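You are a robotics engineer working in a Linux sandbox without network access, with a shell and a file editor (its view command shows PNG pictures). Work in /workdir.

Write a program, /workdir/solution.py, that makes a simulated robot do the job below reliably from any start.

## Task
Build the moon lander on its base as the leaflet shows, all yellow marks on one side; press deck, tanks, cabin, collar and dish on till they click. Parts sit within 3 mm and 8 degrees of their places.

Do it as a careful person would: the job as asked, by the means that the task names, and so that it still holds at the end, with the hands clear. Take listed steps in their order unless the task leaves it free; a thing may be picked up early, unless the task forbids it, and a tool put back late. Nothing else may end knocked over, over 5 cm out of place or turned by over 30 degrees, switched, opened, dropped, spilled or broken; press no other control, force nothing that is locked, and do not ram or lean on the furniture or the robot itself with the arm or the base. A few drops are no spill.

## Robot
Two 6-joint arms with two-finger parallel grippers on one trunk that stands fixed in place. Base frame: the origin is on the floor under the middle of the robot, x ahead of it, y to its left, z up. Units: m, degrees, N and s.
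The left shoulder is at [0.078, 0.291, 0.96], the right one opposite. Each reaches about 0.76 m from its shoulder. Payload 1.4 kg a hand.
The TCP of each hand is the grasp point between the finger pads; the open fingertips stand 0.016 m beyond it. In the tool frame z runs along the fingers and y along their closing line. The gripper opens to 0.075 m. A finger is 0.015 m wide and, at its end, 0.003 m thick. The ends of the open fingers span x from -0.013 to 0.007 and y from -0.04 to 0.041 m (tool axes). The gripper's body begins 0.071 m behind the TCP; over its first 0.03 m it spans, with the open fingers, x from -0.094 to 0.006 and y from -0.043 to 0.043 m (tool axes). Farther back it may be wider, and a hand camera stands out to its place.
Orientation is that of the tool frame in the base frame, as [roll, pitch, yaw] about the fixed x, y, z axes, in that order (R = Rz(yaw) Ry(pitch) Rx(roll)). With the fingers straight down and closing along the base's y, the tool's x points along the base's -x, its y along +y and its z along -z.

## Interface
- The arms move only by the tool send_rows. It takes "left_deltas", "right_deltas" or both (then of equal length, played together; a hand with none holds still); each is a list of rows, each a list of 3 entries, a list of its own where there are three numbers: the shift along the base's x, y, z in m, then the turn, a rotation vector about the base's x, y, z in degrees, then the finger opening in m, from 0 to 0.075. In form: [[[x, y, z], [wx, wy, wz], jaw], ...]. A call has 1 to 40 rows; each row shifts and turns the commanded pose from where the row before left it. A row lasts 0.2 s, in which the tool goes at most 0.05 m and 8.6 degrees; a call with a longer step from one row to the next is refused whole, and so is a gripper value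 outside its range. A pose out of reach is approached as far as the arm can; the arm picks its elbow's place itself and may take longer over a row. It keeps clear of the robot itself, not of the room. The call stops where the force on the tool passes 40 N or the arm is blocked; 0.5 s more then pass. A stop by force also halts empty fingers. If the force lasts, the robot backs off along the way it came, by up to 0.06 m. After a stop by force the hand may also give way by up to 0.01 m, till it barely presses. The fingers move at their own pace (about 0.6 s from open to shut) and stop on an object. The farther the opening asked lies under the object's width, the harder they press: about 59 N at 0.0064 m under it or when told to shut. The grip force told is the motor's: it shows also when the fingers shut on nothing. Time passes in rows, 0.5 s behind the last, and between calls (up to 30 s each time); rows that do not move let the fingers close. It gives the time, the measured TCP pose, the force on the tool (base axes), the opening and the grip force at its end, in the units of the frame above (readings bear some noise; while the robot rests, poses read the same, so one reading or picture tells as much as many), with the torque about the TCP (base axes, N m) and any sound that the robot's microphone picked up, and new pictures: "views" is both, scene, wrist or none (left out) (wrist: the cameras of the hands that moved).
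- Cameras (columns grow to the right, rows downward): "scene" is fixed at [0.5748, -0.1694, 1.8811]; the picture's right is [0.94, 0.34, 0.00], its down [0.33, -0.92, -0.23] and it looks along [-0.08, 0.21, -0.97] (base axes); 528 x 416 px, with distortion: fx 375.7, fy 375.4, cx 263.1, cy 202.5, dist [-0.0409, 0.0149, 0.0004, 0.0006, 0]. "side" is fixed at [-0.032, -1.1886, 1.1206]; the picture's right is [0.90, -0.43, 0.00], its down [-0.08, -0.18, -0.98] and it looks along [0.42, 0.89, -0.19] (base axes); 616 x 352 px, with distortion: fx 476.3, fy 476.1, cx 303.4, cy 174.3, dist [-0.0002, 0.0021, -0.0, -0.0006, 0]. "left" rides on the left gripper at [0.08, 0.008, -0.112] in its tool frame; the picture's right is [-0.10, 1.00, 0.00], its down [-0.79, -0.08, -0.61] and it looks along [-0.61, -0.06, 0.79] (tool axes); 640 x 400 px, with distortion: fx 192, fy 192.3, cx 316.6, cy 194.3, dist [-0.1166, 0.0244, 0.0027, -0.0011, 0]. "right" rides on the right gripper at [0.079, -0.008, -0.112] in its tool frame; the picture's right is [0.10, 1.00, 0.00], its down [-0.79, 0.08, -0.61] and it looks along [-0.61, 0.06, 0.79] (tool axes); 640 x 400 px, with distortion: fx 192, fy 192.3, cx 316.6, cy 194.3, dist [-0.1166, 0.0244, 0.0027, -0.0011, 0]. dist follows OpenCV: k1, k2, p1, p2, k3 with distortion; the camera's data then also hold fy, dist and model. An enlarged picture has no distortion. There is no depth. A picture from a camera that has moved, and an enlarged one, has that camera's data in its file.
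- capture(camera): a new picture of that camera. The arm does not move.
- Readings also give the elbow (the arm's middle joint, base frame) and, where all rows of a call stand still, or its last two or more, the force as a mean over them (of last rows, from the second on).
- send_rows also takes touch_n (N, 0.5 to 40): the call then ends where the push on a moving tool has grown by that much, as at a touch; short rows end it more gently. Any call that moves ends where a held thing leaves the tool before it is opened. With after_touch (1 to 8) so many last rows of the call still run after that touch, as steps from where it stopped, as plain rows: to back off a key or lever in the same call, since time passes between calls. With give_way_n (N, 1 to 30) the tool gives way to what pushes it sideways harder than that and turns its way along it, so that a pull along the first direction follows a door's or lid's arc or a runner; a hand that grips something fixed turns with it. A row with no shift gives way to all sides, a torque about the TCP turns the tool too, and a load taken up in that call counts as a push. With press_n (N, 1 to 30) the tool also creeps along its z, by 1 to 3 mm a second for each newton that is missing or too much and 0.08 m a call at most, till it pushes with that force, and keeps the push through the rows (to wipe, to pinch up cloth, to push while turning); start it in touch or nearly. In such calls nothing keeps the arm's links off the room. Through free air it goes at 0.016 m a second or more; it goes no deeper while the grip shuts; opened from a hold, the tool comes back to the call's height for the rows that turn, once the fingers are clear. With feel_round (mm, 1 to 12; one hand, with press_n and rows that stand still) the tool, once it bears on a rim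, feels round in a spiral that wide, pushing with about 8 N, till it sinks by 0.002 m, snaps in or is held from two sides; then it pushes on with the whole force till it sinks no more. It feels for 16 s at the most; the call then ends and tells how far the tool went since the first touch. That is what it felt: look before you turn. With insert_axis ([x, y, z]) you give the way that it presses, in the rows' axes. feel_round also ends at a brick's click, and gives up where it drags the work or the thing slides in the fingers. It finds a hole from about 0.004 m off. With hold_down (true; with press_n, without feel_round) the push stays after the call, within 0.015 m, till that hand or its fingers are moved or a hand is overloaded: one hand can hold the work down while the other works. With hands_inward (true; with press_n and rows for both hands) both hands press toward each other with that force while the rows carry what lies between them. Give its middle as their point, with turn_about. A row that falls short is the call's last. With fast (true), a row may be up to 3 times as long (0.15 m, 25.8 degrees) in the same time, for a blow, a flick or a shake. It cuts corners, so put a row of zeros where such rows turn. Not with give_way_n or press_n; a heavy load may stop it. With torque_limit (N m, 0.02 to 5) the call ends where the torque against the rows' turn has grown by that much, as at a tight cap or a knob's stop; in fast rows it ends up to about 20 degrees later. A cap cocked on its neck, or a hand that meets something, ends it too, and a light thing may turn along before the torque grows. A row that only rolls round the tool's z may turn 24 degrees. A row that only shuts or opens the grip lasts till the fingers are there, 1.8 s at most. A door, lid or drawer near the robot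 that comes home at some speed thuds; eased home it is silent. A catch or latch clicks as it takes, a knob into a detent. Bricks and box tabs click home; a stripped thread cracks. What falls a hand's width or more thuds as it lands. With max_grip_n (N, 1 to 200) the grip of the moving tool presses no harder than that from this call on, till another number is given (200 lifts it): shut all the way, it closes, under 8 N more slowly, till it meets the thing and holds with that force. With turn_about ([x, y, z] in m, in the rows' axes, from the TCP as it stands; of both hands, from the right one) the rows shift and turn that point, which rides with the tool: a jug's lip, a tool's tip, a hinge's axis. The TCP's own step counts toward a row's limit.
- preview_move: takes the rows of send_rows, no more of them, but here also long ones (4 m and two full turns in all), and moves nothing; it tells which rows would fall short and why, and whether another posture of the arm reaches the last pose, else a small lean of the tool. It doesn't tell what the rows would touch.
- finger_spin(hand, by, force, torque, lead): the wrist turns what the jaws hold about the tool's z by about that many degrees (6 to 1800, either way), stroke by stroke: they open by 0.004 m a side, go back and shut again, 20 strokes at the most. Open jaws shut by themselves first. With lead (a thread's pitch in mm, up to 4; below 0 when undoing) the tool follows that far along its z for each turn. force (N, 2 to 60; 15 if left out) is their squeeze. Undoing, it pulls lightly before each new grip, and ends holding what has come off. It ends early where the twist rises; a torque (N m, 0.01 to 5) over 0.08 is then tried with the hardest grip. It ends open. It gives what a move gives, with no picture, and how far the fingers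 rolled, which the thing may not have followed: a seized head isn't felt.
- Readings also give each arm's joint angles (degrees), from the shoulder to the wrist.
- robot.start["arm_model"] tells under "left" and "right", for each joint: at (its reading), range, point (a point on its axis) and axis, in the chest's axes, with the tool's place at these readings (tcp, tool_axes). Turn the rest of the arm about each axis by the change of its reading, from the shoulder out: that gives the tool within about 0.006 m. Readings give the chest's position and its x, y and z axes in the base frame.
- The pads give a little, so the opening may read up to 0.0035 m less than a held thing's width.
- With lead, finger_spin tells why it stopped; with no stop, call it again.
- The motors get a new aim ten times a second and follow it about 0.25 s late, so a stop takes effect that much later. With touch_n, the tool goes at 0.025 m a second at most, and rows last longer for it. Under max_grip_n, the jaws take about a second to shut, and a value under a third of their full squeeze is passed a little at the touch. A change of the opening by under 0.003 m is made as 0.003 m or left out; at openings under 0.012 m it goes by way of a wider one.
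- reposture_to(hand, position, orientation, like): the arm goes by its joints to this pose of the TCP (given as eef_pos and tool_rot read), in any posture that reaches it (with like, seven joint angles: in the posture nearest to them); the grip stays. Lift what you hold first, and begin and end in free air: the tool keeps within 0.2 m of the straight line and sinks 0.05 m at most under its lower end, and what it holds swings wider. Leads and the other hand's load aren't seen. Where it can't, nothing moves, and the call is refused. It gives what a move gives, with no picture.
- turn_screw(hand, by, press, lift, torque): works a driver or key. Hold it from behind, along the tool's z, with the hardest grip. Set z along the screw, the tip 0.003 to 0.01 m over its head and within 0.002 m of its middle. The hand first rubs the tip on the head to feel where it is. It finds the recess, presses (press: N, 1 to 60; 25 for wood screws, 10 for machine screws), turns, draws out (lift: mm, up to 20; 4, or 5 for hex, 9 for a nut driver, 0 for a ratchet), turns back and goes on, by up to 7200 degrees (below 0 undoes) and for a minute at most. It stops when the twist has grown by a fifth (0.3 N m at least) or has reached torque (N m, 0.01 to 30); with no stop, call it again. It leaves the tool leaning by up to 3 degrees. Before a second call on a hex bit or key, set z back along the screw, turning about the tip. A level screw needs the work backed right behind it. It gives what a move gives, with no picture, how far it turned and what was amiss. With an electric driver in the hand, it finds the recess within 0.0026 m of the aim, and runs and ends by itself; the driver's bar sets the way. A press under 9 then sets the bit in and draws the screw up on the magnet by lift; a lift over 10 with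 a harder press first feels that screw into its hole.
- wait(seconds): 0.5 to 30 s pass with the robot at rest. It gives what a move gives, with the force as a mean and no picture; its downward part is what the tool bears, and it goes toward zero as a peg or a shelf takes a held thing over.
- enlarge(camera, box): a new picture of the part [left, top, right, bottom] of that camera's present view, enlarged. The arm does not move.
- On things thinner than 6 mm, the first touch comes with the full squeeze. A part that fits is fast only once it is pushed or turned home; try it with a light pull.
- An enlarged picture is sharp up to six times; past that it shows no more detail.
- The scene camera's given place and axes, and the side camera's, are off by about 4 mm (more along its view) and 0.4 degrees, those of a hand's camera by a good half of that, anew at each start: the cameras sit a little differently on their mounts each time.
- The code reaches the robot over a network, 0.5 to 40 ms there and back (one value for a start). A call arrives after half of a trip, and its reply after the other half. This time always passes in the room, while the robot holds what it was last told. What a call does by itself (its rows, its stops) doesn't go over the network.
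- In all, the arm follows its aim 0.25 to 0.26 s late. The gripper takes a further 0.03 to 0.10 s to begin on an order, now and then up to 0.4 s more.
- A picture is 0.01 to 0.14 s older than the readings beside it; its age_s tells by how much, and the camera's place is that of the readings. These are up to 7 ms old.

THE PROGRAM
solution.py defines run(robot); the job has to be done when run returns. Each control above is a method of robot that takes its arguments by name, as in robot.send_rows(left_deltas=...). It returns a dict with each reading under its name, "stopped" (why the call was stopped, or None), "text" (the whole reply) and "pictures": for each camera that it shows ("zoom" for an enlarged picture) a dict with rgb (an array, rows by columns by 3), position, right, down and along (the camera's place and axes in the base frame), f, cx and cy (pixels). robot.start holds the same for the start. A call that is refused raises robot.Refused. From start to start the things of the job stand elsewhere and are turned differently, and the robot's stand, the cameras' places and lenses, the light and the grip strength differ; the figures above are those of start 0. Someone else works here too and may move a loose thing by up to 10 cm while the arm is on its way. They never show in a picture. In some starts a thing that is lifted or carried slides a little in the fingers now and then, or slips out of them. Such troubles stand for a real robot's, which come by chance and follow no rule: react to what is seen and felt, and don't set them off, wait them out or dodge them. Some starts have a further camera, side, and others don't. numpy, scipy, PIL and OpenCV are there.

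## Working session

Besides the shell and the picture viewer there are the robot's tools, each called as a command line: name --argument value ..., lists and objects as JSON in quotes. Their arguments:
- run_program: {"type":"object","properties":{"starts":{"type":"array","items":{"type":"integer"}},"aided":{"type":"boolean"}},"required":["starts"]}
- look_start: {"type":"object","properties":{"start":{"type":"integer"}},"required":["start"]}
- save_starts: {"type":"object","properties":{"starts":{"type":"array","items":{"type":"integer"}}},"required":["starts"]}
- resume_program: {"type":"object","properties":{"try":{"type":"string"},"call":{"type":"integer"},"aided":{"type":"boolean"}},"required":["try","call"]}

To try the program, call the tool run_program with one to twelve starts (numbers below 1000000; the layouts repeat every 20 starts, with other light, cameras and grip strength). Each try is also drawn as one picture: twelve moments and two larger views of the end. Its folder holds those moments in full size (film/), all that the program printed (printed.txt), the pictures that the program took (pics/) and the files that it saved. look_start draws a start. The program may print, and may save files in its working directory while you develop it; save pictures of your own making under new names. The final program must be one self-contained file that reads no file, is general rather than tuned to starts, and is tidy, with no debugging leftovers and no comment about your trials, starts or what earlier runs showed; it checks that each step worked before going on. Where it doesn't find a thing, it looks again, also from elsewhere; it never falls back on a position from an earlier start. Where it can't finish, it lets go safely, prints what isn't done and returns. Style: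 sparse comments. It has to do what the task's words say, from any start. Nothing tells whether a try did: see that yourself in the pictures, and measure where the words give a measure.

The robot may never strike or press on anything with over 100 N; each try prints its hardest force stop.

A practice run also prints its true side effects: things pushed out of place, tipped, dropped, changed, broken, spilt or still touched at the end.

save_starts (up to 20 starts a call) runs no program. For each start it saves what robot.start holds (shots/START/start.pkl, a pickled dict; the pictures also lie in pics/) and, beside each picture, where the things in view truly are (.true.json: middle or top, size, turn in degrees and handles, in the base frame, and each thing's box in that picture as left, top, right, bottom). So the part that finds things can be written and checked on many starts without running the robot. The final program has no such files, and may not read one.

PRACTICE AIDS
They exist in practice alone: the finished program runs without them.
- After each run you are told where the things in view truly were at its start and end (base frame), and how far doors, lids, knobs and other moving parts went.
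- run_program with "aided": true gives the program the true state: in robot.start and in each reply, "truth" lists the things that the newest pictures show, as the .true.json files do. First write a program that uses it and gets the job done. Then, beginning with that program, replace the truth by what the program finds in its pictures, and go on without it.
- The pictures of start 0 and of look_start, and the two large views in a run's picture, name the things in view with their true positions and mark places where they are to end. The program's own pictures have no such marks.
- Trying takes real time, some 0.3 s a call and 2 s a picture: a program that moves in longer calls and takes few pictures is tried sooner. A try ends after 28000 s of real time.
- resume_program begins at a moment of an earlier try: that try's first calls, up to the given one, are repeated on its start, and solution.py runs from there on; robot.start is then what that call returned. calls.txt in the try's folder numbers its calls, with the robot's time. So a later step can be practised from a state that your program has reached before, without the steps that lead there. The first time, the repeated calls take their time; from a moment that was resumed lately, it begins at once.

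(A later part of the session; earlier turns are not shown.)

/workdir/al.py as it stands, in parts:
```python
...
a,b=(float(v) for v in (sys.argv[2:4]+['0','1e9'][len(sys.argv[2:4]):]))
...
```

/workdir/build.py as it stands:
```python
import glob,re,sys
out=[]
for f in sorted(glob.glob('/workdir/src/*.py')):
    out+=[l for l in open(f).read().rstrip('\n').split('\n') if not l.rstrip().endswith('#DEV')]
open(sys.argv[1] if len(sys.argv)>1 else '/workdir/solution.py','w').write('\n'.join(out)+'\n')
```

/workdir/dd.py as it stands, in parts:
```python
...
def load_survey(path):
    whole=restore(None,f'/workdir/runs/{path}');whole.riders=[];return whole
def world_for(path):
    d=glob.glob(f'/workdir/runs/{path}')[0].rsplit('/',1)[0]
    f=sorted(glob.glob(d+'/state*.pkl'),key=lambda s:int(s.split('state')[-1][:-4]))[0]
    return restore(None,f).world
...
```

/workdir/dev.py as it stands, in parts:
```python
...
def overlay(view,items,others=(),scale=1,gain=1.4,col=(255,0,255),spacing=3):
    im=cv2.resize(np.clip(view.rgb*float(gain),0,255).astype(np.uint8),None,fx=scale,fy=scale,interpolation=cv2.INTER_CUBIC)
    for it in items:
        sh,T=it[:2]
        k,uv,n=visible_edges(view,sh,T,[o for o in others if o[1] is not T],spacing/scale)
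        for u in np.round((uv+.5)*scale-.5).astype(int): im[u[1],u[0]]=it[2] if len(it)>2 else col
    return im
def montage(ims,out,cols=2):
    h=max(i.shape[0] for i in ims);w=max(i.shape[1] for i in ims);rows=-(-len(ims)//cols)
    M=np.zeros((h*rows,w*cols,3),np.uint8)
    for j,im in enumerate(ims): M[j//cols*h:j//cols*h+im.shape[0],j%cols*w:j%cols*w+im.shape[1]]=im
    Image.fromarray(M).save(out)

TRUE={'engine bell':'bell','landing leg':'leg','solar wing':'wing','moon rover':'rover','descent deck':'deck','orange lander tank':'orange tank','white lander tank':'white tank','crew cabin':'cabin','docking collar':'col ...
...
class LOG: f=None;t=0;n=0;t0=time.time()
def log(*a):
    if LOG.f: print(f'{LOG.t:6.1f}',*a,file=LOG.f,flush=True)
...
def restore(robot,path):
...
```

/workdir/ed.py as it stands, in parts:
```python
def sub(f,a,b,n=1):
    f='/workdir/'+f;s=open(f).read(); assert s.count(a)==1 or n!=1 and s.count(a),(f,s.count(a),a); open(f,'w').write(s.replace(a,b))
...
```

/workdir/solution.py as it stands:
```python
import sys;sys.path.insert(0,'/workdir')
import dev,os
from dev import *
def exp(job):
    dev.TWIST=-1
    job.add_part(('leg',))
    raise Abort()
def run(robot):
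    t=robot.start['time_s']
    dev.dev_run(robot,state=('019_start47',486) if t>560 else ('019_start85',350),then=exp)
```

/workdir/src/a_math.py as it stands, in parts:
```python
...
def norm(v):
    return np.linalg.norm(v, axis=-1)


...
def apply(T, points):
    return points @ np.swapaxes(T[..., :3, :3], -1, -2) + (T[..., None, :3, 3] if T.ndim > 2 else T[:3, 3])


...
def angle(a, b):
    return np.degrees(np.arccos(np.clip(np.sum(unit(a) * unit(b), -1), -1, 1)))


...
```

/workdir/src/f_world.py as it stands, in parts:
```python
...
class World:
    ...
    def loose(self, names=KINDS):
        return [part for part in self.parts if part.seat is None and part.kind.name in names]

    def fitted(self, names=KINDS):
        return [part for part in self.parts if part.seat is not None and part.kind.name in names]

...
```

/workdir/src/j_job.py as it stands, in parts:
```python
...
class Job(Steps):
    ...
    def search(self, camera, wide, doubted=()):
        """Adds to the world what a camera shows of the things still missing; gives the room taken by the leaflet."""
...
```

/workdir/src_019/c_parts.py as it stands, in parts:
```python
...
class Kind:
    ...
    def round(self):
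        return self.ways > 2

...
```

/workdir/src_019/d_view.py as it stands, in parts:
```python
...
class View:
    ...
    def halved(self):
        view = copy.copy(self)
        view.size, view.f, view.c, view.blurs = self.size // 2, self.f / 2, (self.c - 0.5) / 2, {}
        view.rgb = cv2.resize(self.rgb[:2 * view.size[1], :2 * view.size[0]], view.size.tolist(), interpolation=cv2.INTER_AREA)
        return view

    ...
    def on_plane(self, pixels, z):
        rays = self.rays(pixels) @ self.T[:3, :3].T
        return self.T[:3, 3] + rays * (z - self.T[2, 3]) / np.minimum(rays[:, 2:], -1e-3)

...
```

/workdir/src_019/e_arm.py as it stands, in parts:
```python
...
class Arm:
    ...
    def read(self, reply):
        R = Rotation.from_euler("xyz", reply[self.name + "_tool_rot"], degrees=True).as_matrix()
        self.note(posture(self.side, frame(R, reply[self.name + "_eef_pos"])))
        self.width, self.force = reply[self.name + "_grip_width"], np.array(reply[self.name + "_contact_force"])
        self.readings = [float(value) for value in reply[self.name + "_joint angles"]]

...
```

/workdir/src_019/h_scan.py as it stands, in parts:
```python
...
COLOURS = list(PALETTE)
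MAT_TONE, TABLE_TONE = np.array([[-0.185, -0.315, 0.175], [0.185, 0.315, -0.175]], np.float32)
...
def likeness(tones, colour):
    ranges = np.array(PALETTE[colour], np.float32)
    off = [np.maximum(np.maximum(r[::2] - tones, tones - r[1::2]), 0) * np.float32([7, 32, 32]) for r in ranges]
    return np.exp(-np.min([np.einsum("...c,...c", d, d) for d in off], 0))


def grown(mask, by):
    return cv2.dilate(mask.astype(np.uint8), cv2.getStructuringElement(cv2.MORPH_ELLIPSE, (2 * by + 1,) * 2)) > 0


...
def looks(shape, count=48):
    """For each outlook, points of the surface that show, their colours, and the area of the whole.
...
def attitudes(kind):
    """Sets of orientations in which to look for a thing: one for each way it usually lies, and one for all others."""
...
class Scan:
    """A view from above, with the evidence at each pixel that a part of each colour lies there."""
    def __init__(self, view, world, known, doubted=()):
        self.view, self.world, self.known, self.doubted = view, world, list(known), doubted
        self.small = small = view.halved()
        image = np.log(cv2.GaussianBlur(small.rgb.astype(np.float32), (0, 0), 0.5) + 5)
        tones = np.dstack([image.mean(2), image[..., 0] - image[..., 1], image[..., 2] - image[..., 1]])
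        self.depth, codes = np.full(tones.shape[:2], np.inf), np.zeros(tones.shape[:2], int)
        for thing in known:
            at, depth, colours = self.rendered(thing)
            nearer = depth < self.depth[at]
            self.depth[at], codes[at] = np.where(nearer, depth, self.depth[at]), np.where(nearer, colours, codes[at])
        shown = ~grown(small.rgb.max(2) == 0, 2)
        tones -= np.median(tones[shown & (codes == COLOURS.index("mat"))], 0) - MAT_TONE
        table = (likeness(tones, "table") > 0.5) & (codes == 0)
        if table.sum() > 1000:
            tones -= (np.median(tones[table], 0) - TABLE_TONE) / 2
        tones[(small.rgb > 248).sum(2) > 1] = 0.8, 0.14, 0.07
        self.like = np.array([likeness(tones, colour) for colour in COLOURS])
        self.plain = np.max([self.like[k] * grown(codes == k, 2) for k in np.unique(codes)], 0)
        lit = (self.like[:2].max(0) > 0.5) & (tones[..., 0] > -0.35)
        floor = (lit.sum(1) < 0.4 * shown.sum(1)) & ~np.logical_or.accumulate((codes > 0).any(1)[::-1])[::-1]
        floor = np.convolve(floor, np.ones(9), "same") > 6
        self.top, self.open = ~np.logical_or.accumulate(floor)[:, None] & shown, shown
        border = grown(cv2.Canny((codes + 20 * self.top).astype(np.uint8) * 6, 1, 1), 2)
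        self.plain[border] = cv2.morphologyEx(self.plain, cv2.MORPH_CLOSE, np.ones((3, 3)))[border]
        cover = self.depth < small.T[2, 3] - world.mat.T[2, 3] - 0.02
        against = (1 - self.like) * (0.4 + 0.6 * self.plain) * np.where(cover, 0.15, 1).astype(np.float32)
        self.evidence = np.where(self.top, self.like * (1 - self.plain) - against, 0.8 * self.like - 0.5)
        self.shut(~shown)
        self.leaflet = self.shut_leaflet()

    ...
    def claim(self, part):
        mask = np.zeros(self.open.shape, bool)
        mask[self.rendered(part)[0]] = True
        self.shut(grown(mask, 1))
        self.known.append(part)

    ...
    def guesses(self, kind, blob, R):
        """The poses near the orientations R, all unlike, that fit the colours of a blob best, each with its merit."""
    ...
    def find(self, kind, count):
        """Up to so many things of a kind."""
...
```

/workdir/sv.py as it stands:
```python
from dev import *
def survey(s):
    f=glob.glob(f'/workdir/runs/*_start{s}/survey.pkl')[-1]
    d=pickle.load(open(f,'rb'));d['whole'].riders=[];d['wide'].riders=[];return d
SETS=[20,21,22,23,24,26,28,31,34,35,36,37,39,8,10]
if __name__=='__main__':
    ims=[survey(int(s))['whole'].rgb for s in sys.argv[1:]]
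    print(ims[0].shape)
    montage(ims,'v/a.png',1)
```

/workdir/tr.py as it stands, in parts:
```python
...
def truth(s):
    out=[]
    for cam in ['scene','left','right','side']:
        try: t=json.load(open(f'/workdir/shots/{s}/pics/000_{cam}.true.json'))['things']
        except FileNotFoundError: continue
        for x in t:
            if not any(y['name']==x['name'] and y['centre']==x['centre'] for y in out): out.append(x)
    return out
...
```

```bash
cd /workdir && python al.py 019_start74 0 620 | grep -E "NOTE|HITCH" | cut -c1-200; ls runs/019_start74/dbg/survey*; cat dd.py; python - <<'EOF'
from PIL import Image
im=Image.open('/workdir/runs/019_start74/dbg/survey698.jpg');print(im.size);im.resize((im.width*2//3,im.height*2//3)).save('/workdir/v/a.png')
EOF
```

```text
7 NOTE survey 15 loose [('leg', 1.07)]
   40 NOTE base 0.84 [0.1 0.4 0 0 0 -0.2]
   40 NOTE survey 15 loose [('leg', 1.07)]
   57 NOTE base 0.83 [0 0.7 0 0 0 0.6]
   57 NOTE survey 15 loose [('leg', 1.07)]
   72 NOTE base 0.82 [0.1 0.2 0 -0 0 0.9]
   72 NOTE survey 15 loose [('leg', 1.07)]
   85 NOTE base 0.8 [0.1 0.4 0 -0 -0 -0.7]
   85 NOTE survey 15 loose [('leg', 1.07)]
   339 NOTE pick again |347 HO L 5.6 |388 fit L 1.3 z[0.4 0 -0.9] c332 a3 s(-0.4,-0.1,0.2) p6 s(-0.1,0.2,-9.1) p4 =-0.12,-0.16,0.52 C,leg,0.68,457,[0.5,1.3]
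   620 NOTE base 0.88 [0.2 0.5 0 -0 0 0.3]
   620 NOTE survey 9 loose []
runs/019_start74/dbg/survey39.jpg
runs/019_start74/dbg/survey39.pkl
runs/019_start74/dbg/survey57.jpg
runs/019_start74/dbg/survey57.pkl
runs/019_start74/dbg/survey6.jpg
runs/019_start74/dbg/survey6.pkl
runs/019_start74/dbg/survey619.jpg
runs/019_start74/dbg/survey619.pkl
runs/019_start74/dbg/survey641.jpg
runs/019_start74/dbg/survey641.pkl
runs/019_start74/dbg/survey661.jpg
runs/019_start74/dbg/survey661.pkl
runs/019_start74/dbg/survey679.jpg
runs/019_start74/dbg/survey679.pkl
runs/019_start74/dbg/survey698.jpg
runs/019_start74/dbg/survey698.pkl
runs/019_start74/dbg/survey72.jpg
runs/019_start74/dbg/survey72.pkl
runs/019_start74/dbg/survey85.jpg
runs/019_start74/dbg/survey85.pkl
from dev import *
def load_survey(path):
    whole=restore(None,f'/workdir/runs/{path}');whole.riders=[];return whole
def world_for(path):
    d=glob.glob(f'/workdir/runs/{path}')[0].rsplit('/',1)[0]
    f=sorted(glob.glob(d+'/state*.pkl'),key=lambda s:int(s.split('state')[-1][:-4]))[0]
    return restore(None,f).world
if __name__=='__main__':
    whole=load_survey(sys.argv[1]);w=world_for(sys.argv[1]);LOG.f=sys.stdout
    scan=Scan(whole,w,w.fixtures);parts=[]
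    for n in SEARCH_ORDER: parts+=scan.find(KINDS[n],len(KINDS[n].seats))
    s2=Scan(whole,w,w.fixtures)
    ev=np.clip(s2.evidence[COLOURS.index('white')]*127+128,0,255).astype(np.uint8)
    im=np.dstack([ev,s2.top*128,s2.plain*255]).astype(np.uint8)
    montage([cv2.resize(overlay(whole,[(p.shape,p.T) for p in parts],gain=1.1),None,fx=.5,fy=.5),im],'v/a.png',1)
(1933, 900)
```

View /workdir/v/a.png

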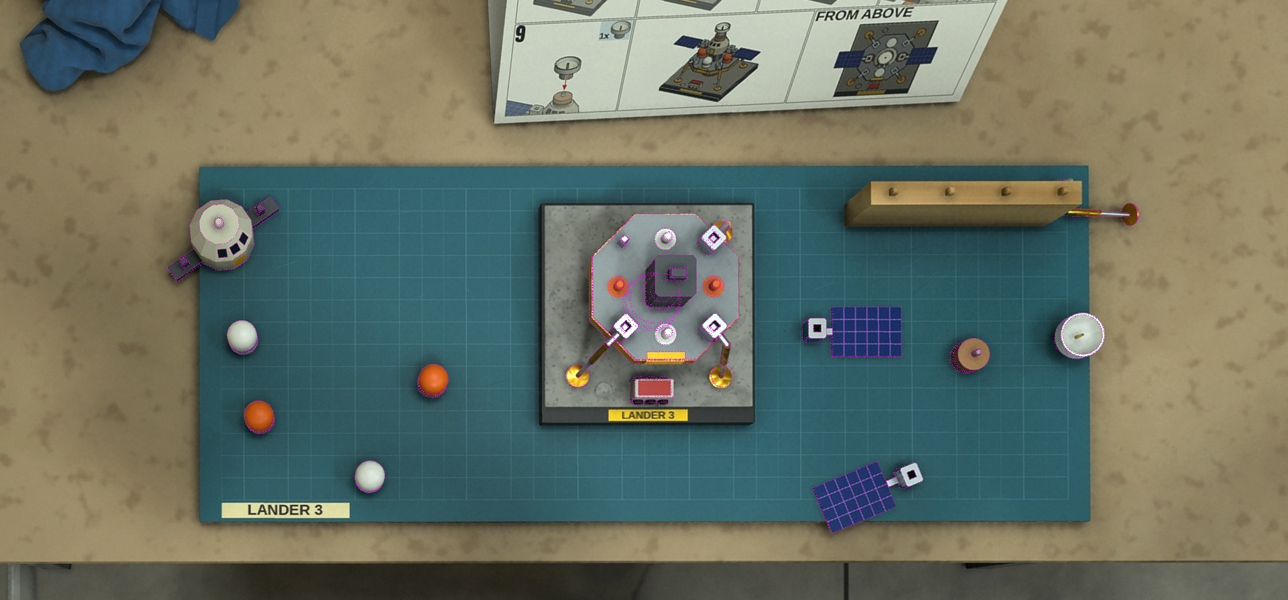

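```bash
cd /workdir && grep -E "found leg" runs/019_start74/out.txt | cut -c1-220 | head -20; python - <<'EOF'
from PIL import Image
ims=[Image.open(f'/workdir/runs/019_start74/dbg/survey{k}.jpg').crop((1000,150,1933,900)).resize((622,500)) for k in (6,57,85,679)]
M=Image.new('RGB',(1244,1000))
for i,im in enumerate(ims): M.paste(im,(i%2*622,i//2*500))
M.save('/workdir/v/a.png')
EOF
```

```text
   6.8   found leg 1.36 [0.71 0.73 0.08] [0.05 0.07 0.23 0.77 0.73 0.05 0.06] [1.16, 1.36]
   6.8   found leg 1.16 [0.59 0.65 0.08] [0.05 0.07 0.23 0.77 0.05 0.06] [1.16]
   6.8   found leg 1.07 [0.66 0.49 0.08] [0.05 0.07 0.23 0.71 0.05 0.06] [1.07]
   6.8   found leg 0.54 [0.37 0.25 0.08] [0.05 0.07 0.23 0.11 0.08 0.05 0.06] [0.54]
  39.7   found leg 0.41 [0.34 0.15 0.08] [0.24 0.24 0.25 0.29 0.07 0.34 0.04 0.32 0.29 0.18 0.2 ] [0.17, 0.09, 0.15, -0.1, 0.0, 0.41]
  57.0   found leg 0.51 [0.44 0.14 0.08] [0.01 0.2  0.61 0.62 0.28 0.17 0.39 0.07 0.18] [0.51, 0.51, 0.21]
  72.2   found leg 0.3 [ 0.39 -0.01  0.08] [0.21 0.32 0.26 0.2 ] [0.04, 0.13, 0.3, 0.09]
  85.3   found leg 0.6 [0.46 0.22 0.08] [0.22 0.25 0.15 0.05 0.49 0.1  0.57 0.11 0.32] [-0.17, 0.35, 0.6]
 619.5   found leg 0.55 [0.25 0.3  0.  ] [0.08 0.23 0.18 0.44 0.05 0.41 0.3  0.17 0.58 0.17 0.14 0.59 0.48 0.5 ] [0.4, 0.07, 0.55, 0.52, 0.22, 0.4]
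 641.5   found leg 0.56 [0.23 0.33 0.  ] [ 0.12 -0.02  0.25  0.47  0.2   0.47  0.43  0.61  0.59  0.46] [0.46, 0.25, 0.17, 0.56, 0.47, 0.32]
 661.8   found leg 0.55 [0.39 0.16 0.  ] [0.23 0.23 0.21 0.31 0.6  0.27 0.23 0.62 0.42] [0.16, 0.55, 0.38, 0.11]
 679.8   found leg 0.61 [0.33 0.28 0.  ] [ 0.13  0.05  0.5  -0.06  0.08  0.09  0.55 -0.08  0.48 -0.05  0.57  0.42  0.63  0.57  0.44 -0.06] [0.49, 0.12, 0.16, 0.61, 0.53, 0.57]
 698.0   found leg 1.03 [0.67 0.36 0.  ] [ 0.01 -0.05  0.21  0.14  0.05  0.04  0.05] [1.03, 0.12]
```

View /workdir/v/a.png

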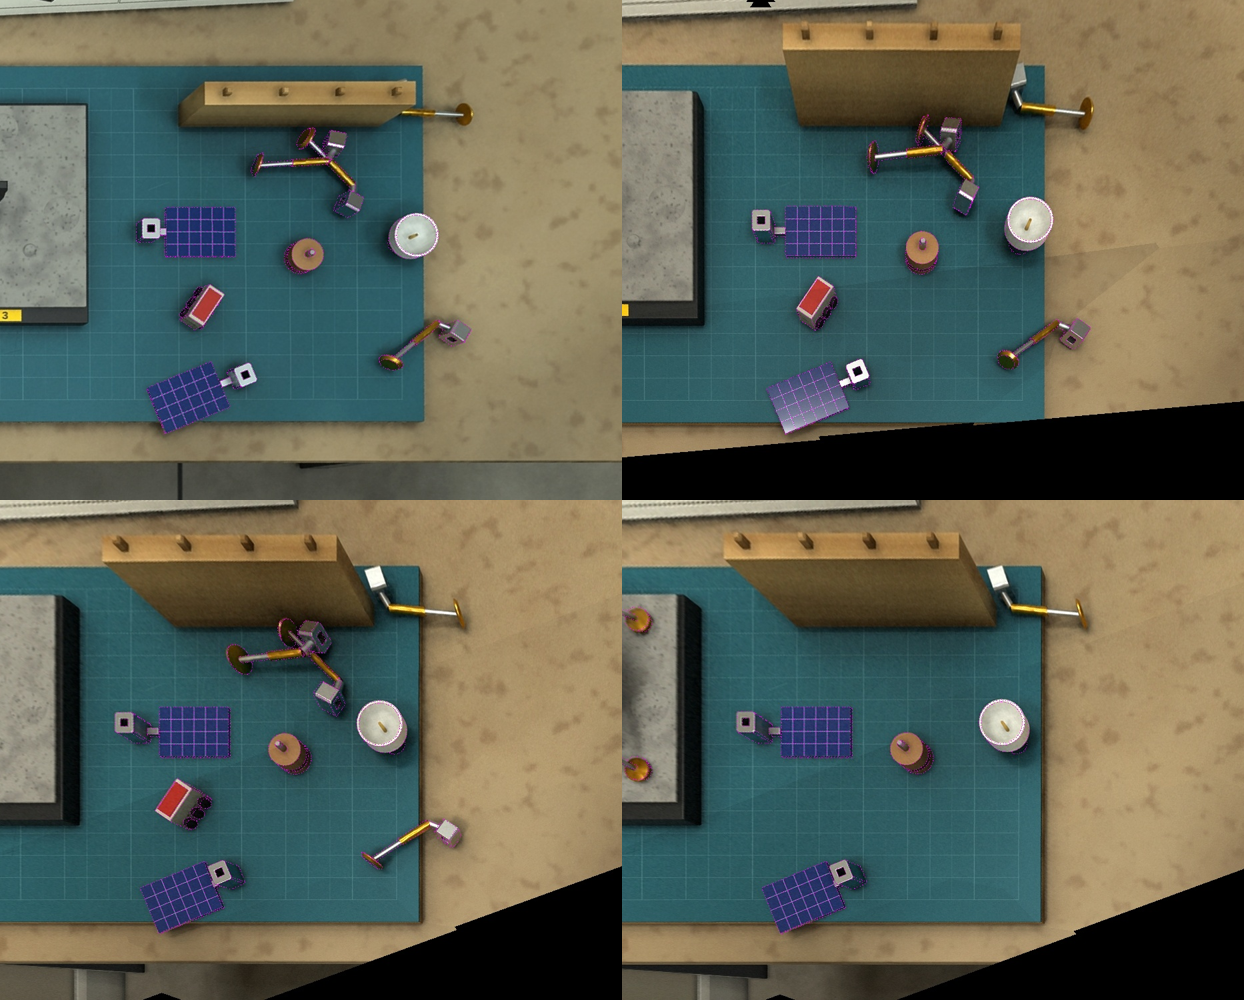

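```bash
cd /workdir && cat > d74.py <<'EOF'
from dd import *
import os
os.environ['W']='1'
path=sys.argv[1];whole=load_survey(path)
d=glob.glob(f'/workdir/runs/{path}')[0].rsplit('/',1)[0]
w=restore(None,sorted(glob.glob(d+'/state*.pkl'),key=lambda s:int(s.split('state')[-1][:-4]))[int(sys.argv[2])]).world
LOG.f=sys.stdout
os.makedirs('dbg',exist_ok=True)
scan=Scan(whole,w,w.fixtures+w.fitted())
for p in w.loose(): scan.claim(p)
k=KINDS['leg'];_,codes,area=looks(k.shape);colours=np.flatnonzero(np.bincount(codes.ravel())>0.08*codes.size)
blobs=scan.blobs(colours,0.2*np.median(area))
for b in blobs:
    g=[guess for R in attitudes(k) for guess in scan.guesses(k,b,R)]
    print(np.argwhere(b).mean(0)[::-1].round(),b.sum(),round(max(m for m,_ in g),2))
ev=np.clip(scan.evidence[colours].max(0)*127+128,0,255).astype(np.uint8)
im=np.dstack([ev,scan.top*128,scan.plain*255]).astype(np.uint8)
found=scan.find(k,1)
montage([cv2.resize(overlay(whole,[(p.shape,p.T) for p in found],gain=1.1),None,fx=.5,fy=.5),im],'v/a.png',1)
EOF
python d74.py 019_start74/dbg/survey85.pkl 0 2>&1 | grep -v "fit#" | cut -c1-200
```

```text
[110.  31.] 1575 0.22
[368.  52.] 1023 0.25
[469.  18.] 460 0.15
[517.  48.] 264 0.05
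[617.  38.] 831 0.49
[471.  54.] 152 0.1
[702. 129.] 4929 0.57
[343. 126.] 334 0.11
[453. 239.] 3767 0.32
   0.0        -0.43 [ 0.43 -0.86  0.  ] [-0.    1.   -0.03] [ 0.607 -0.242  0.752]
   0.0        0.23 [0.2  0.11 0.08] [ 0.35  0.73 -0.58] [ 0.55  -0.277  0.798]
   0.0        0.35 [0.27 0.16 0.08] [ 0.36  0.48 -0.8 ] [ 0.562 -0.281  0.794]
   0.0        0.33 [0.3  0.11 0.08] [ 0.69  0.43 -0.59] [ 0.563 -0.282  0.793]
   0.0        0.19 [ 0.31 -0.04  0.08] [ 0.25  0.41 -0.88] [ 0.561 -0.278  0.794]
   0.0        0.14 [0.18 0.04 0.08] [-0.03  0.75 -0.66] [ 0.556 -0.271  0.798]
   0.0        0.25 [0.28 0.05 0.08] [ 0.38  0.47 -0.8 ] [ 0.559 -0.281  0.798]
   0.0        -0.34 [ 0.12 -0.46  0.  ] [ 0.    1.   -0.03] [ 0.56  -0.28   0.798]
   0.0        0.25 [0.3  0.03 0.08] [ 0.72  0.4  -0.57] [ 0.567 -0.28   0.792]
   0.0        -0.57 [ 0.12 -0.7   0.  ] [ 0.    1.   -0.03] [ 0.589 -0.273  0.773]
   0.0        -0.25 [ 0.38 -0.54  0.08] [-0.96 -0.21  0.18] [ 0.659 -0.127  0.767]
   0.0        -0.24 [ 0.38 -0.54  0.08] [-1.   -0.   -0.02] [ 0.661 -0.118  0.761]
   0.0        -0.26 [ 0.35 -0.53  0.08] [-1.   -0.04 -0.03] [ 0.66  -0.119  0.761]
   0.0        -0.25 [ 0.35 -0.52  0.08] [-0.76 -0.61 -0.23] [ 0.687 -0.111  0.751]
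   0.0        -0.36 [ 0.33 -0.61  0.08] [-0.95  0.32  0.02] [ 0.66  -0.116  0.762]
   0.0        -0.35 [ 0.34 -0.61  0.08] [-1.   -0.03  0.04] [ 0.659 -0.121  0.764]
   0.0        -0.52 [ 0.25 -0.77  0.  ] [ 0.    1.   -0.03] [ 0.686 -0.098  0.743]
   0.0        -0.34 [ 0.34 -0.6   0.08] [-0.93 -0.13  0.34] [ 0.654 -0.13   0.771]
   0.0        -0.17 [ 0.34 -0.51  0.  ] [-0. -0.  1.] [ 0.664 -0.126  0.768]
   0.0        0.26 [ 0.33 -0.07  0.  ] [-0.    1.   -0.03] [0.498 0.099 0.779]
   0.0        0.32 [0.32 0.   0.  ] [-0.    1.   -0.03] [0.471 0.045 0.805]
   0.0        0.18 [ 0.3  -0.12  0.  ] [0. 0. 1.] [0.473 0.058 0.807]
   0.0        0.36 [0.33 0.03 0.  ] [-0. -0.  1.] [0.471 0.06  0.801]
   0.0        0.39 [0.34 0.12 0.08] [-0.92  0.39  0.06] [0.472 0.049 0.794]
   0.0        0.44 [0.42 0.1  0.08] [-0.85  0.29 -0.43] [0.47  0.044 0.806]
   0.0        0.36 [0.35 0.1  0.08] [-0.54  0.8  -0.26] [0.47  0.045 0.804]
   0.0        0.54 [0.41 0.21 0.08] [0.32 0.45 0.83] [0.47  0.047 0.792]
   0.0        0.51 [0.38 0.21 0.08] [-0.95  0.25 -0.17] [0.472 0.048 0.793]
   0.0        0.6 [0.46 0.22 0.08] [0.37 0.35 0.86] [0.471 0.047 0.792]
   0.0        0.37 [0.36 0.01 0.  ] [-0. -0.  1.] [0.472 0.045 0.793]
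   0.0        0.51 [0.44 0.15 0.08] [-1.   -0.01  0.06] [0.47  0.05  0.793]
   0.0        0.2 [ 0.29 -0.1   0.  ] [-0.    1.   -0.03] [0.468 0.046 0.798]
   0.0   found leg 0.6 [0.46 0.22 0.08] [0.22 0.25 0.15 0.05 0.49 0.1  0.57 0.11 0.32] [-0.17, 0.35, 0.6]
```

View /workdir/v/a.png

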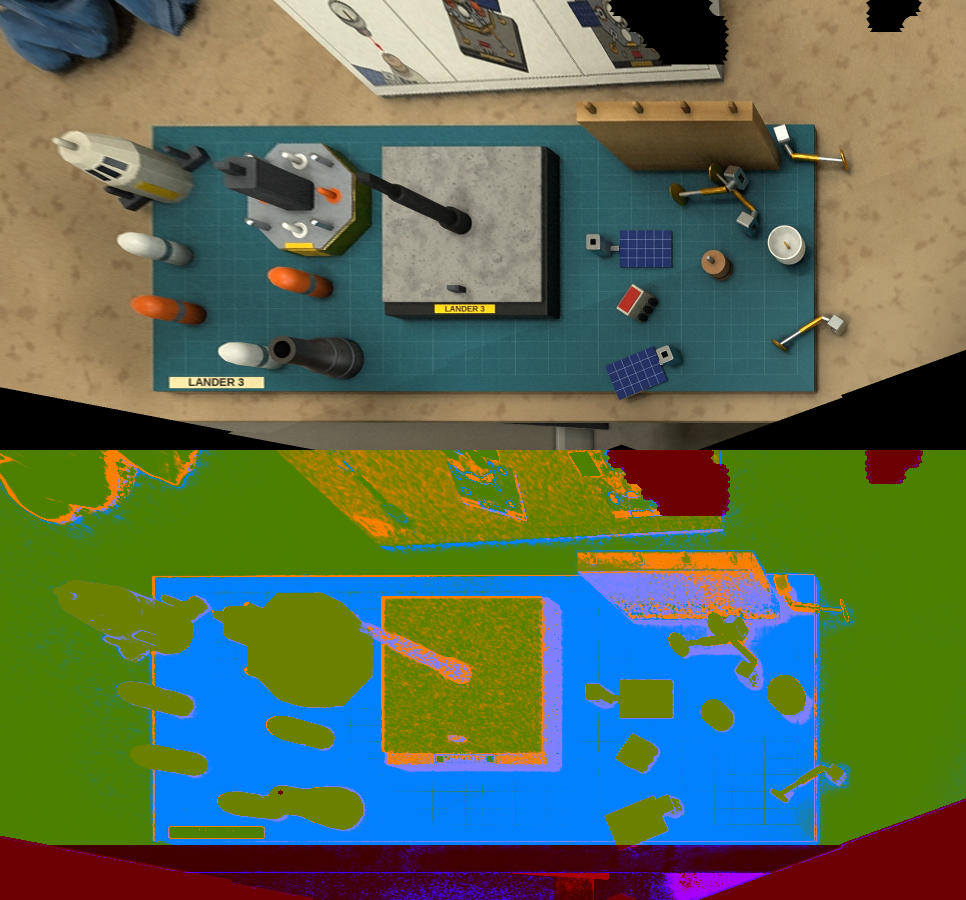

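```bash
cd /workdir && cat > t74.py <<'EOF'
from dd import *
for path in sorted(glob.glob('/workdir/runs/01[6-9]*/dbg/survey*.pkl')):
    p=path.split('runs/')[1]
    try: whole=load_survey(p);w=world_for(p)
    except Exception as e: continue
    hand=whole.T[2,3]<1.5
    if not hand and int(p.split('survey')[1][:-4])>10: continue
    small=whole.halved();image=np.log(cv2.GaussianBlur(small.rgb.astype(np.float32),(0,0),.5)+5)
    tones=np.dstack([image.mean(2),image[...,0]-image[...,1],image[...,2]-image[...,1]])
    px=np.stack(np.meshgrid(np.arange(0,small.size[0],3),np.arange(0,small.size[1],3)),-1).reshape(-1,2)
    P=apply(inv(w.mat.T),small.on_plane(px,w.mat.T[2,3]));t=tones[px[:,1],px[:,0]];ok=small.rgb[px[:,1],px[:,0]].max(1)>0
    mat=ok&(abs(P[:,0])<.15)&(abs(P[:,1])<.39)&(abs(P[:,1])>.12);tab=ok&(abs(P[:,0])<.15)&(abs(P[:,1])>.42)
    moon=ok&(abs(P[:,0]-.03)<.07)&(abs(P[:,1])<.07)
    m,tb,mo=(np.median(t[k],0) for k in (mat,tab,moon))
    print(p.replace('/dbg/survey',' '),'HAND' if hand else '    ',m.round(2),(tb-m).round(2),(mo-m).round(2))
EOF
python t74.py
```

```text
016_start21 6.pkl      [ 4.63 -0.48  0.1 ] [ 0.3   0.63 -0.34] [ 0.31  0.49 -0.14]
016_start22 6.pkl      [ 4.63 -0.41 -0.02] [ 0.4   0.64 -0.36] [ 0.47  0.51 -0.14]
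016_start25 6.pkl      [ 4.34 -0.52  0.07] [ 0.42  0.67 -0.37] [ 0.42  0.54 -0.15]
016_start27 6.pkl      [ 4.64 -0.41  0.04] [ 0.42  0.62 -0.33] [ 0.41  0.5  -0.14]
016_start29 6.pkl      [ 4.62 -0.52  0.03] [ 0.37  0.67 -0.36] [ 0.38  0.53 -0.14]
016_start32 6.pkl      [ 4.59 -0.46 -0.01] [ 0.36  0.62 -0.35] [ 0.42  0.49 -0.14]
016_start39 8.pkl      [ 4.66 -0.45  0.03] [ 0.35  0.61 -0.34] [ 0.44  0.49 -0.14]
017_start40 100.pkl HAND [ 4.41 -0.6   0.14] [ 0.48  0.73 -0.37] [ 0.56  0.6  -0.15]
017_start40 119.pkl HAND [ 4.39 -0.52  0.1 ] [ 0.5   0.71 -0.36] [ 0.61  0.58 -0.14]
017_start40 59.pkl HAND [ 4.43 -0.56  0.1 ] [ 0.49  0.75 -0.37] [ 0.59  0.61 -0.15]
017_start40 6.pkl      [ 4.51 -0.48  0.13] [ 0.38  0.62 -0.34] [ 0.47  0.49 -0.14]
017_start45 41.pkl HAND [ 4.73 -0.52  0.01] [ 0.46  0.71 -0.37] [ 0.53  0.58 -0.14]
017_start45 6.pkl      [ 4.85 -0.34 -0.03] [ 0.38  0.6  -0.35] [ 0.41  0.47 -0.14]
017_start45 73.pkl HAND [ 4.72 -0.52  0.01] [ 0.46  0.71 -0.37] [ 0.53  0.58 -0.14]
017_start51 101.pkl HAND [ 4.31 -0.49 -0.02] [ 0.5   0.71 -0.37] [ 0.56  0.59 -0.16]
017_start51 6.pkl      [ 4.46 -0.42  0.  ] [ 0.39  0.6  -0.34] [ 0.49  0.48 -0.14]
017_start51 60.pkl HAND [ 4.14 -0.53 -0.  ] [ 0.51  0.75 -0.38] [ 0.62  0.61 -0.15]
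017_start53 42.pkl HAND [ 4.58 -0.45 -0.02] [ 0.38  0.7  -0.37] [ 0.48  0.58 -0.15]
017_start53 6.pkl      [ 4.73 -0.35 -0.02] [ 0.35  0.6  -0.35] [ 0.4   0.48 -0.14]
017_start53 72.pkl HAND [ 4.67 -0.46 -0.02] [ 0.38  0.71 -0.37] [ 0.49  0.58 -0.15]
017_start55 57.pkl HAND [ 4.35 -0.53  0.06] [ 0.34  0.73 -0.38] [ 0.45  0.59 -0.15]
017_start55 7.pkl      [ 4.42 -0.38  0.  ] [ 0.41  0.62 -0.35] [ 0.4   0.49 -0.14]
017_start55 98.pkl HAND [ 4.29 -0.53  0.03] [ 0.49  0.75 -0.38] [ 0.58  0.61 -0.14]
017_start56 106.pkl HAND [ 4.55 -0.58  0.04] [ 0.51  0.77 -0.38] [ 0.53  0.63 -0.15]
017_start56 135.pkl HAND [ 4.6  -0.65  0.07] [ 0.45  0.77 -0.37] [ 0.48  0.63 -0.15]
017_start56 157.pkl HAND [ 4.78 -0.58  0.04] [ 0.46  0.78 -0.38] [ 0.46  0.64 -0.16]
017_start56 6.pkl      [ 4.58 -0.49  0.04] [ 0.41  0.68 -0.37] [ 0.42  0.55 -0.15]
017_start56 65.pkl HAND [ 4.56 -0.65  0.07] [ 0.56  0.78 -0.38] [ 0.54  0.64 -0.15]
017_start58 104.pkl HAND [ 4.22 -0.55 -0.01] [ 0.53  0.75 -0.38] [ 0.56  0.61 -0.15]
017_start58 126.pkl HAND [ 4.33 -0.52 -0.02] [ 0.45  0.73 -0.37] [ 0.48  0.6  -0.15]
017_start58 147.pkl HAND [ 4.3  -0.54 -0.01] [ 0.48  0.74 -0.38] [ 0.49  0.61 -0.15]
017_start58 6.pkl      [ 4.47 -0.42 -0.03] [ 0.38  0.63 -0.35] [ 0.41  0.5  -0.14]
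017_start58 64.pkl HAND [ 4.31 -0.53 -0.02] [ 0.44  0.74 -0.38] [ 0.5   0.6  -0.15]
018_start43 7.pkl      [ 4.55 -0.51  0.05] [ 0.4   0.66 -0.36] [ 0.43  0.52 -0.14]
018_start44 6.pkl      [ 4.46 -0.5   0.04] [ 0.46  0.7  -0.36] [ 0.54  0.57 -0.15]
018_start46 6.pkl      [ 4.4  -0.5   0.01] [ 0.38  0.69 -0.37] [ 0.36  0.55 -0.15]
018_start54 6.pkl      [ 4.77 -0.42  0.07] [ 0.4   0.61 -0.34] [ 0.5   0.48 -0.13]
018_start65 6.pkl      [ 4.42 -0.48  0.04] [ 0.42  0.69 -0.37] [ 0.42  0.55 -0.15]
018_start76 6.pkl      [ 4.59 -0.45 -0.03] [ 0.39  0.65 -0.36] [ 0.42  0.51 -0.14]
018_start78 6.pkl      [ 4.77 -0.44  0.06] [ 0.38  0.65 -0.35] [ 0.42  0.52 -0.14]
019_start47 6.pkl      [ 4.52 -0.48  0.02] [ 0.45  0.68 -0.36] [ 0.44  0.54 -0.15]
019_start50 6.pkl      [ 4.52 -0.39 -0.01] [ 0.34  0.62 -0.35] [ 0.4   0.49 -0.14]
019_start59 6.pkl      [ 4.39 -0.39 -0.04] [ 0.38  0.61 -0.36] [ 0.43  0.48 -0.14]
019_start62 6.pkl      [ 4.34 -0.43  0.03] [ 0.4   0.65 -0.36] [ 0.46  0.51 -0.14]
019_start64 6.pkl      [ 4.66 -0.44  0.06] [ 0.45  0.65 -0.35] [ 0.53  0.52 -0.14]
019_start74 39.pkl HAND [ 4.28 -0.62  0.06] [ 0.58  0.76 -0.38] [ 0.63  0.62 -0.15]
019_start74 57.pkl HAND [ 4.22 -0.57  0.05] [ 0.52  0.73 -0.37] [ 0.59  0.6  -0.15]
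019_start74 6.pkl      [ 4.32 -0.56  0.07] [ 0.44  0.65 -0.36] [ 0.57  0.52 -0.14]
019_start74 619.pkl HAND [ 4.26 -0.64  0.06] [ 0.56  0.78 -0.38] [ 0.33  0.64 -0.14]
019_start74 641.pkl HAND [ 4.29 -0.61  0.05] [ 0.49  0.77 -0.38] [ 0.19  0.64 -0.15]
019_start74 661.pkl HAND [ 4.3  -0.61  0.06] [ 0.54  0.74 -0.37] [ 0.13  0.62 -0.16]
019_start74 679.pkl HAND [ 4.28 -0.6   0.04] [ 0.58  0.76 -0.37] [ 0.1   0.63 -0.15]
019_start74 72.pkl HAND [ 4.38 -0.57  0.06] [ 0.55  0.71 -0.36] [ 0.66  0.57 -0.14]
019_start74 85.pkl HAND [ 4.25 -0.58  0.04] [ 0.59  0.74 -0.36] [ 0.68  0.61 -0.14]
019_start85 6.pkl      [ 4.49 -0.48  0.04] [ 0.4   0.66 -0.36] [ 0.42  0.53 -0.14]
```

```bash
cd /workdir && cat ds.py; ls runs/*/survey.pkl | wc -l; ls runs/*/dbg/survey[678].pkl | wc -l; cat tr.py
```

```text
from sv import *
from tr import truth
import dev
dev.LOG.f=sys.stdout if os.environ.get('V') else None;dev.LOG.fits=0
ORDER=['deck','cabin','wing','bell','dish','orange tank','white tank','rover','collar','leg']
def detect(s):
    d=survey(s);whole,mat=d['whole'],d['mat']
    w=World(Thing(MAT,mat),None,None);t0=time.time()
    whole.T=fit([Sight(whole,MAT,[],mat)],whole.T,spread(6,.4)).T
    S=Scan(whole,w,w.fixtures)
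    w.base,w.rack=(Thing(k.shape,S.find(k,1)[0].T) for k in FIXTURES)
    S=Scan(whole,w,w.fixtures);w.clutter=S.leaflet;tt=[time.time()-t0]
    if os.environ.get('V'): print('   base',np.round(between(mat@frame(p=[.03,0,0]),w.base.T)*[1e3,1e3,1e3,57,57,57],1),'rack',np.round(between(mat@frame(p=[.115,-.27,0]),w.rack.T)*[1e3,1e3,1e3,57,57,57],1),'leaflet',[(np.round(c.T[:3,3]-mat[:3,3],3),round(heading(c.T)),round(c.shape.high[1]*2,2)) for c in w.clutter])
    ev=np.clip(S.evidence.max(0)*127+127,0,255).astype(np.uint8);Image.fromarray(ev).save('v/ev.png')
    for n in ORDER:
        t0=time.time();w.parts+=S.find(KINDS[n],len(KINDS[n].seats));tt.append(time.time()-t0)
    print(s,'n',len(w.parts),'time',round(sum(tt)),[(p.kind.name,round(float(p.score),2),round(float(p.why[0]),2)) for p in w.parts if p.score<1.15])
    return whole,w
if __name__=='__main__':
  ims=[]
  for s in map(int,sys.argv[1:]):
    whole,w=detect(s);shift=np.median([min((p.centre-t['centre'] for p in w.parts if p.kind.name==TRUE[t['name']]),key=norm,default=np.zeros(3)) for t in truth(s%20)],0);shift[2]=w.mat.T[2,3]-.749
    for t in truth(s%20):
        c=np.array(t['centre'])+shift;k=TRUE[t['name']];P=[p for p in w.parts if p.kind.name==k]
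        if not P: print('   MISSING',k);continue
        p=min(P,key=lambda p:norm(p.centre-c));e=(p.centre-c)/MM;tilt=angle(p.T[:3,2],EZ)
        bad=norm(e[:2])>5 or abs(e[2])>3 or abs(tilt-t['tilt'])>4 or (k in('deck','cabin','wing') and abs((heading(p.T)-heading(true_part(t).T)+180)%360-180)>5)
        if bad or os.environ.get('V'): print('  ','BAD' if bad else '',k,np.round(e,1),'tilt',round(tilt),t['tilt'],'up',np.round(p.T[2,:3],2),np.round(p.why,2))
    pickle.dump([(p.kind.name,p.T) for p in w.parts],open(f'v/parts{s}.pkl','wb'))
    ims.append(overlay(whole,[(p.shape,p.T) for p in w.parts],[(t.shape,t.T,0) for t in (w.rack,w.base)],gain=1.1)[150:880])
  montage(ims[:3],'v/a.png',1)
17
37
import json,glob
def truth(s):
    out=[]
    for cam in ['scene','left','right','side']:
        try: t=json.load(open(f'/workdir/shots/{s}/pics/000_{cam}.true.json'))['things']
        except FileNotFoundError: continue
        for x in t:
            if not any(y['name']==x['name'] and y['centre']==x['centre'] for y in out): out.append(x)
    return out
if __name__=='__main__':
  import collections
  D=collections.defaultdict(list)
  for s in range(20):
    t=truth(s)
    print(s,len(t),end='; ')
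    for x in t: D[x['name']].append((s,x))
  print()
  for n,l in D.items():
    print(n,l[0][1]['size'], set(k for s,x in l for k in x))
    print('   '+'; '.join(f"{s}:{x['centre'][0]:.2f},{x['centre'][1]:.2f},{x['centre'][2]:.3f} y{x['yaw']:.0f} t{x['tilt']}" for s,x in l))
```

```bash
cd /workdir && cat > rg.py <<'EOF'
# rg.py SRC part nparts: detection regression on first surveys
import sys
from dd import *
import dev
from tr import truth
if sys.argv[1]!='src': exec(compile(open(f'/workdir/{sys.argv[1]}/h_scan.py').read(),'h','exec'),dev.__dict__)
L=[]
for path in sorted(glob.glob('/workdir/runs/01[6-9]*/dbg/survey*.pkl')+glob.glob('/workdir/runs/02[2-9]*/dbg/survey*.pkl')):
    p=path.split('runs/')[1];t=int(p.split('survey')[1][:-4]);first=[l for l in open(path.split('dbg')[0]+'out.txt') if ' == ' in l][0]
    if t<float(first.split()[0]) and (len(sys.argv)<5 or re.search(sys.argv[4],p)): L.append(p)
for p in L[int(sys.argv[2])::int(sys.argv[3])]:
    s=int(p.split('start')[1].split('/')[0]);whole=load_survey(p);w=world_for(p);w.parts=[];t0=time.time()
    scan=dev.Scan(whole,w,w.fixtures);parts=[]
    for n in SEARCH_ORDER: parts+=scan.find(KINDS[n],len(KINDS[n].seats))
    T=truth(s%20);shift=np.median([min((q.centre-t['centre'] for q in parts if q.kind.name==TRUE[t['name']]),key=norm,default=np.zeros(3)) for t in T],0);bad=[]
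    for q in parts:
        d=[(norm(q.centre-shift-t['centre']),t) for t in T if TRUE[t['name']]==q.kind.name];e,t=min(d,key=lambda x:x[0]) if d else (1,dict(tilt=0))
        if e>.007 or abs(angle(q.T[:3,2],EZ)-t['tilt'])>6: bad.append((q.kind.name,round(float(e/MM)),round(float(angle(q.T[:3,2],EZ)-t['tilt'])),round(float(q.score),2)))
    sc=np.sort([q.score for q in parts])
    print(p.replace('/dbg/survey',' ')[:-4],'H' if whole.T[2,3]<1.5 else 'S',len(parts),'mean',sc.mean().round(2),'low',sc[:3].round(2),'bad',bad,'leaflet',len(scan.leaflet),round(time.time()-t0),flush=True)
EOF
python - <<'EOF'
import sys;sys.path.insert(0,'/workdir')
from ed import *
sub('src/h_scan.py','''        tones -= np.median(tones[shown & (codes == COLOURS.index("mat"))], 0) - MAT_TONE
        table = (likeness(tones, "table") > 0.5) & (codes == 0)
        if table.sum() > 1000:
            tones -= (np.median(tones[table], 0) - TABLE_TONE) / 2
''','''        mat = codes == COLOURS.index("mat")
        tones -= np.median(tones[shown & mat], 0) - MAT_TONE
        tones -= (np.median(tones[shown & grown(mat, 25) & (codes == 0)], 0) - TABLE_TONE) * np.float32([0.5, 0.85, 0.85])
''')
EOF
(python rg.py src 0 1 > /tmp/rg_new.txt 2>&1 &) ; (python rg.py src_019 0 1 > /tmp/rg_old.txt 2>&1 &) ; sleep 560; paste -d'\n' /tmp/rg_old.txt /tmp/rg_new.txt
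```

```text
016_start21 6 S 16 mean 1.58 low [1.32 1.36 1.45] bad [] leaflet 1 21
016_start21 6 S 16 mean 1.58 low [1.34 1.36 1.36] bad [] leaflet 1 19
016_start22 6 S 16 mean 1.59 low [1.24 1.4  1.42] bad [] leaflet 1 18
016_start22 6 S 16 mean 1.59 low [1.23 1.4  1.42] bad [] leaflet 1 17
016_start25 6 S 16 mean 1.6 low [1.27 1.41 1.42] bad [] leaflet 1 17
016_start25 6 S 16 mean 1.6 low [1.27 1.39 1.43] bad [] leaflet 1 16
016_start27 6 S 16 mean 1.59 low [1.27 1.37 1.46] bad [] leaflet 1 19
016_start27 6 S 16 mean 1.59 low [1.25 1.37 1.47] bad [] leaflet 1 17
016_start29 6 S 16 mean 1.55 low [1.17 1.31 1.39] bad [] leaflet 1 16
016_start29 6 S 16 mean 1.55 low [1.18 1.31 1.4 ] bad [] leaflet 1 16
016_start32 6 S 16 mean 1.52 low [1.28 1.33 1.38] bad [] leaflet 1 19
016_start32 6 S 16 mean 1.52 low [1.27 1.31 1.36] bad [] leaflet 1 19
016_start39 8 S 16 mean 1.5 low [1.21 1.29 1.3 ] bad [] leaflet 1 22
016_start39 8 S 16 mean 1.49 low [1.2  1.27 1.27] bad [] leaflet 1 22
017_start40 100 H 15 mean 1.49 low [1.12 1.35 1.36] bad [] leaflet 1 31
017_start40 100 H 16 mean 1.61 low [1.15 1.35 1.44] bad [] leaflet 1 25
017_start40 119 H 15 mean 1.45 low [1.14 1.21 1.22] bad [] leaflet 1 28
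017_start40 119 H 16 mean 1.47 low [1.01 1.04 1.25] bad [] leaflet 1 26
017_start40 59 H 14 mean 1.37 low [0.85 1.05 1.2 ] bad [] leaflet 1 35
017_start40 59 H 16 mean 1.58 low [1.25 1.33 1.35] bad [] leaflet 1 24
017_start40 6 S 16 mean 1.63 low [1.36 1.44 1.45] bad [] leaflet 1 16
017_start40 6 S 16 mean 1.63 low [1.33 1.42 1.46] bad [] leaflet 1 17
017_start45 41 H 15 mean 1.39 low [0.99 1.02 1.1 ] bad [('white tank', 395, 0, 0.99)] leaflet 1 34
017_start45 41 H 15 mean 1.44 low [1.13 1.15 1.23] bad [] leaflet 1 27
017_start45 6 S 15 mean 1.44 low [1.16 1.18 1.2 ] bad [('leg', 5, -7, 1.32)] leaflet 1 19
017_start45 6 S 15 mean 1.47 low [1.17 1.22 1.25] bad [('leg', 5, -7, 1.32)] leaflet 1 20
017_start45 73 H 16 mean 1.39 low [0.94 1.04 1.09] bad [('white tank', 415, 93, 0.94)] leaflet 1 36
017_start45 73 H 15 mean 1.48 low [1.13 1.26 1.28] bad [] leaflet 1 27
017_start51 101 H 16 mean 1.51 low [1.   1.15 1.22] bad [] leaflet 1 29
017_start51 101 H 16 mean 1.59 low [1.05 1.4  1.41] bad [] leaflet 1 21
017_start51 6 S 16 mean 1.56 low [1.18 1.22 1.33] bad [] leaflet 1 18
017_start51 6 S 16 mean 1.55 low [1.13 1.21 1.36] bad [] leaflet 1 19
017_start51 60 H 12 mean 1.37 low [0.88 0.93 1.09] bad [('collar', 12, -30, 0.88)] leaflet 1 31
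017_start51 60 H 15 mean 1.51 low [1.   1.18 1.33] bad [] leaflet 1 21
017_start53 42 H 16 mean 1.45 low [1.11 1.16 1.18] bad [('dish', 19, 2, 1.4)] leaflet 1 31
017_start53 42 H 16 mean 1.48 low [1.08 1.14 1.33] bad [('dish', 19, 2, 1.4)] leaflet 1 29
017_start53 6 S 15 mean 1.49 low [1.21 1.25 1.27] bad [] leaflet 1 21
017_start53 6 S 15 mean 1.48 low [1.17 1.22 1.26] bad [] leaflet 1 21
017_start53 72 H 16 mean 1.44 low [1.08 1.12 1.17] bad [('dish', 20, 0, 1.31)] leaflet 1 33
017_start53 72 H 16 mean 1.47 low [1.02 1.16 1.3 ] bad [('dish', 20, 0, 1.3)] leaflet 1 29
017_start55 57 H 15 mean 1.42 low [0.96 1.19 1.24] bad [('leg', 14, 3, 1.28)] leaflet 1 28
017_start55 57 H 15 mean 1.47 low [1.08 1.12 1.15] bad [('leg', 13, 5, 1.39)] leaflet 1 18
017_start55 7 S 16 mean 1.61 low [1.35 1.37 1.39] bad [] leaflet 1 18
017_start55 7 S 16 mean 1.6 low [1.33 1.36 1.39] bad [] leaflet 1 17

017_start55 98 H 15 mean 1.55 low [1.26 1.31 1.32] bad [] leaflet 1 19

017_start56 106 H 15 mean 1.55 low [1.26 1.29 1.3 ] bad [] leaflet 1 27

017_start56 135 H 16 mean 1.38 low [1.03 1.04 1.06] bad [] leaflet 1 31
```

```bash
cd /workdir && cat > lint.py <<'EOF'
import dis,builtins,sys,re,ast,types
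src=open(sys.argv[1]).read();code=compile(src,'s','exec');G={};exec(code,G)
def walk(c):
    yield c
    for k in c.co_consts:
        if isinstance(k,types.CodeType): yield from walk(k)
used=set();attrs=set()
for c in walk(code):
    for i in dis.get_instructions(c):
        if i.opname in('LOAD_GLOBAL','LOAD_NAME'):
            used.add(i.argval)
            if i.opname=='LOAD_GLOBAL' and i.argval not in G and not hasattr(builtins,i.argval): print('UNDEFINED',i.argval,c.co_name)
        if i.opname in('LOAD_ATTR','LOAD_METHOD'): attrs.add(i.argval)
print('unused globals',[k for k in G if k not in used and not k.startswith('__')])
T=ast.parse(src)
for c in ast.walk(T):
    if isinstance(c,ast.ClassDef):
        for f in c.body:
            if isinstance(f,ast.FunctionDef) and f.name not in attrs and not f.name.startswith('__'): print('unused method',c.name,f.name)
    if isinstance(c,ast.Attribute) and isinstance(c.ctx,ast.Store) and c.attr not in attrs: print('unused attr',c.attr,c.lineno)
    if isinstance(c,ast.FunctionDef):
        loads={n.id for n in ast.walk(c) if isinstance(n,ast.Name) and isinstance(n.ctx,ast.Load)}
        st={n.id for n in ast.walk(c) if isinstance(n,ast.Name) and isinstance(n.ctx,ast.Store)}|{a.arg for a in c.args.args}
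        if st-loads-{'_','self'}: print('unused local',c.name,st-loads-{'_','self'})
print('long',[(i+1,len(l)) for i,l in enumerate(src.split('\n')) if len(l)>130]);print('lines',src.count('\n'))
EOF
python build.py /tmp/s.py && python lint.py /tmp/s.py
```

```text
unused globals ['run']
unused method Steps pick
unused method Steps set_down
unused method Steps hand_over
unused method Steps fit
unused attr force 1012
long [(549, 131), (1519, 131), (1542, 136), (1582, 134), (1850, 139), (1921, 136), (1988, 132), (2118, 132), (2135, 132), (2144, 134)]
lines 2577
```

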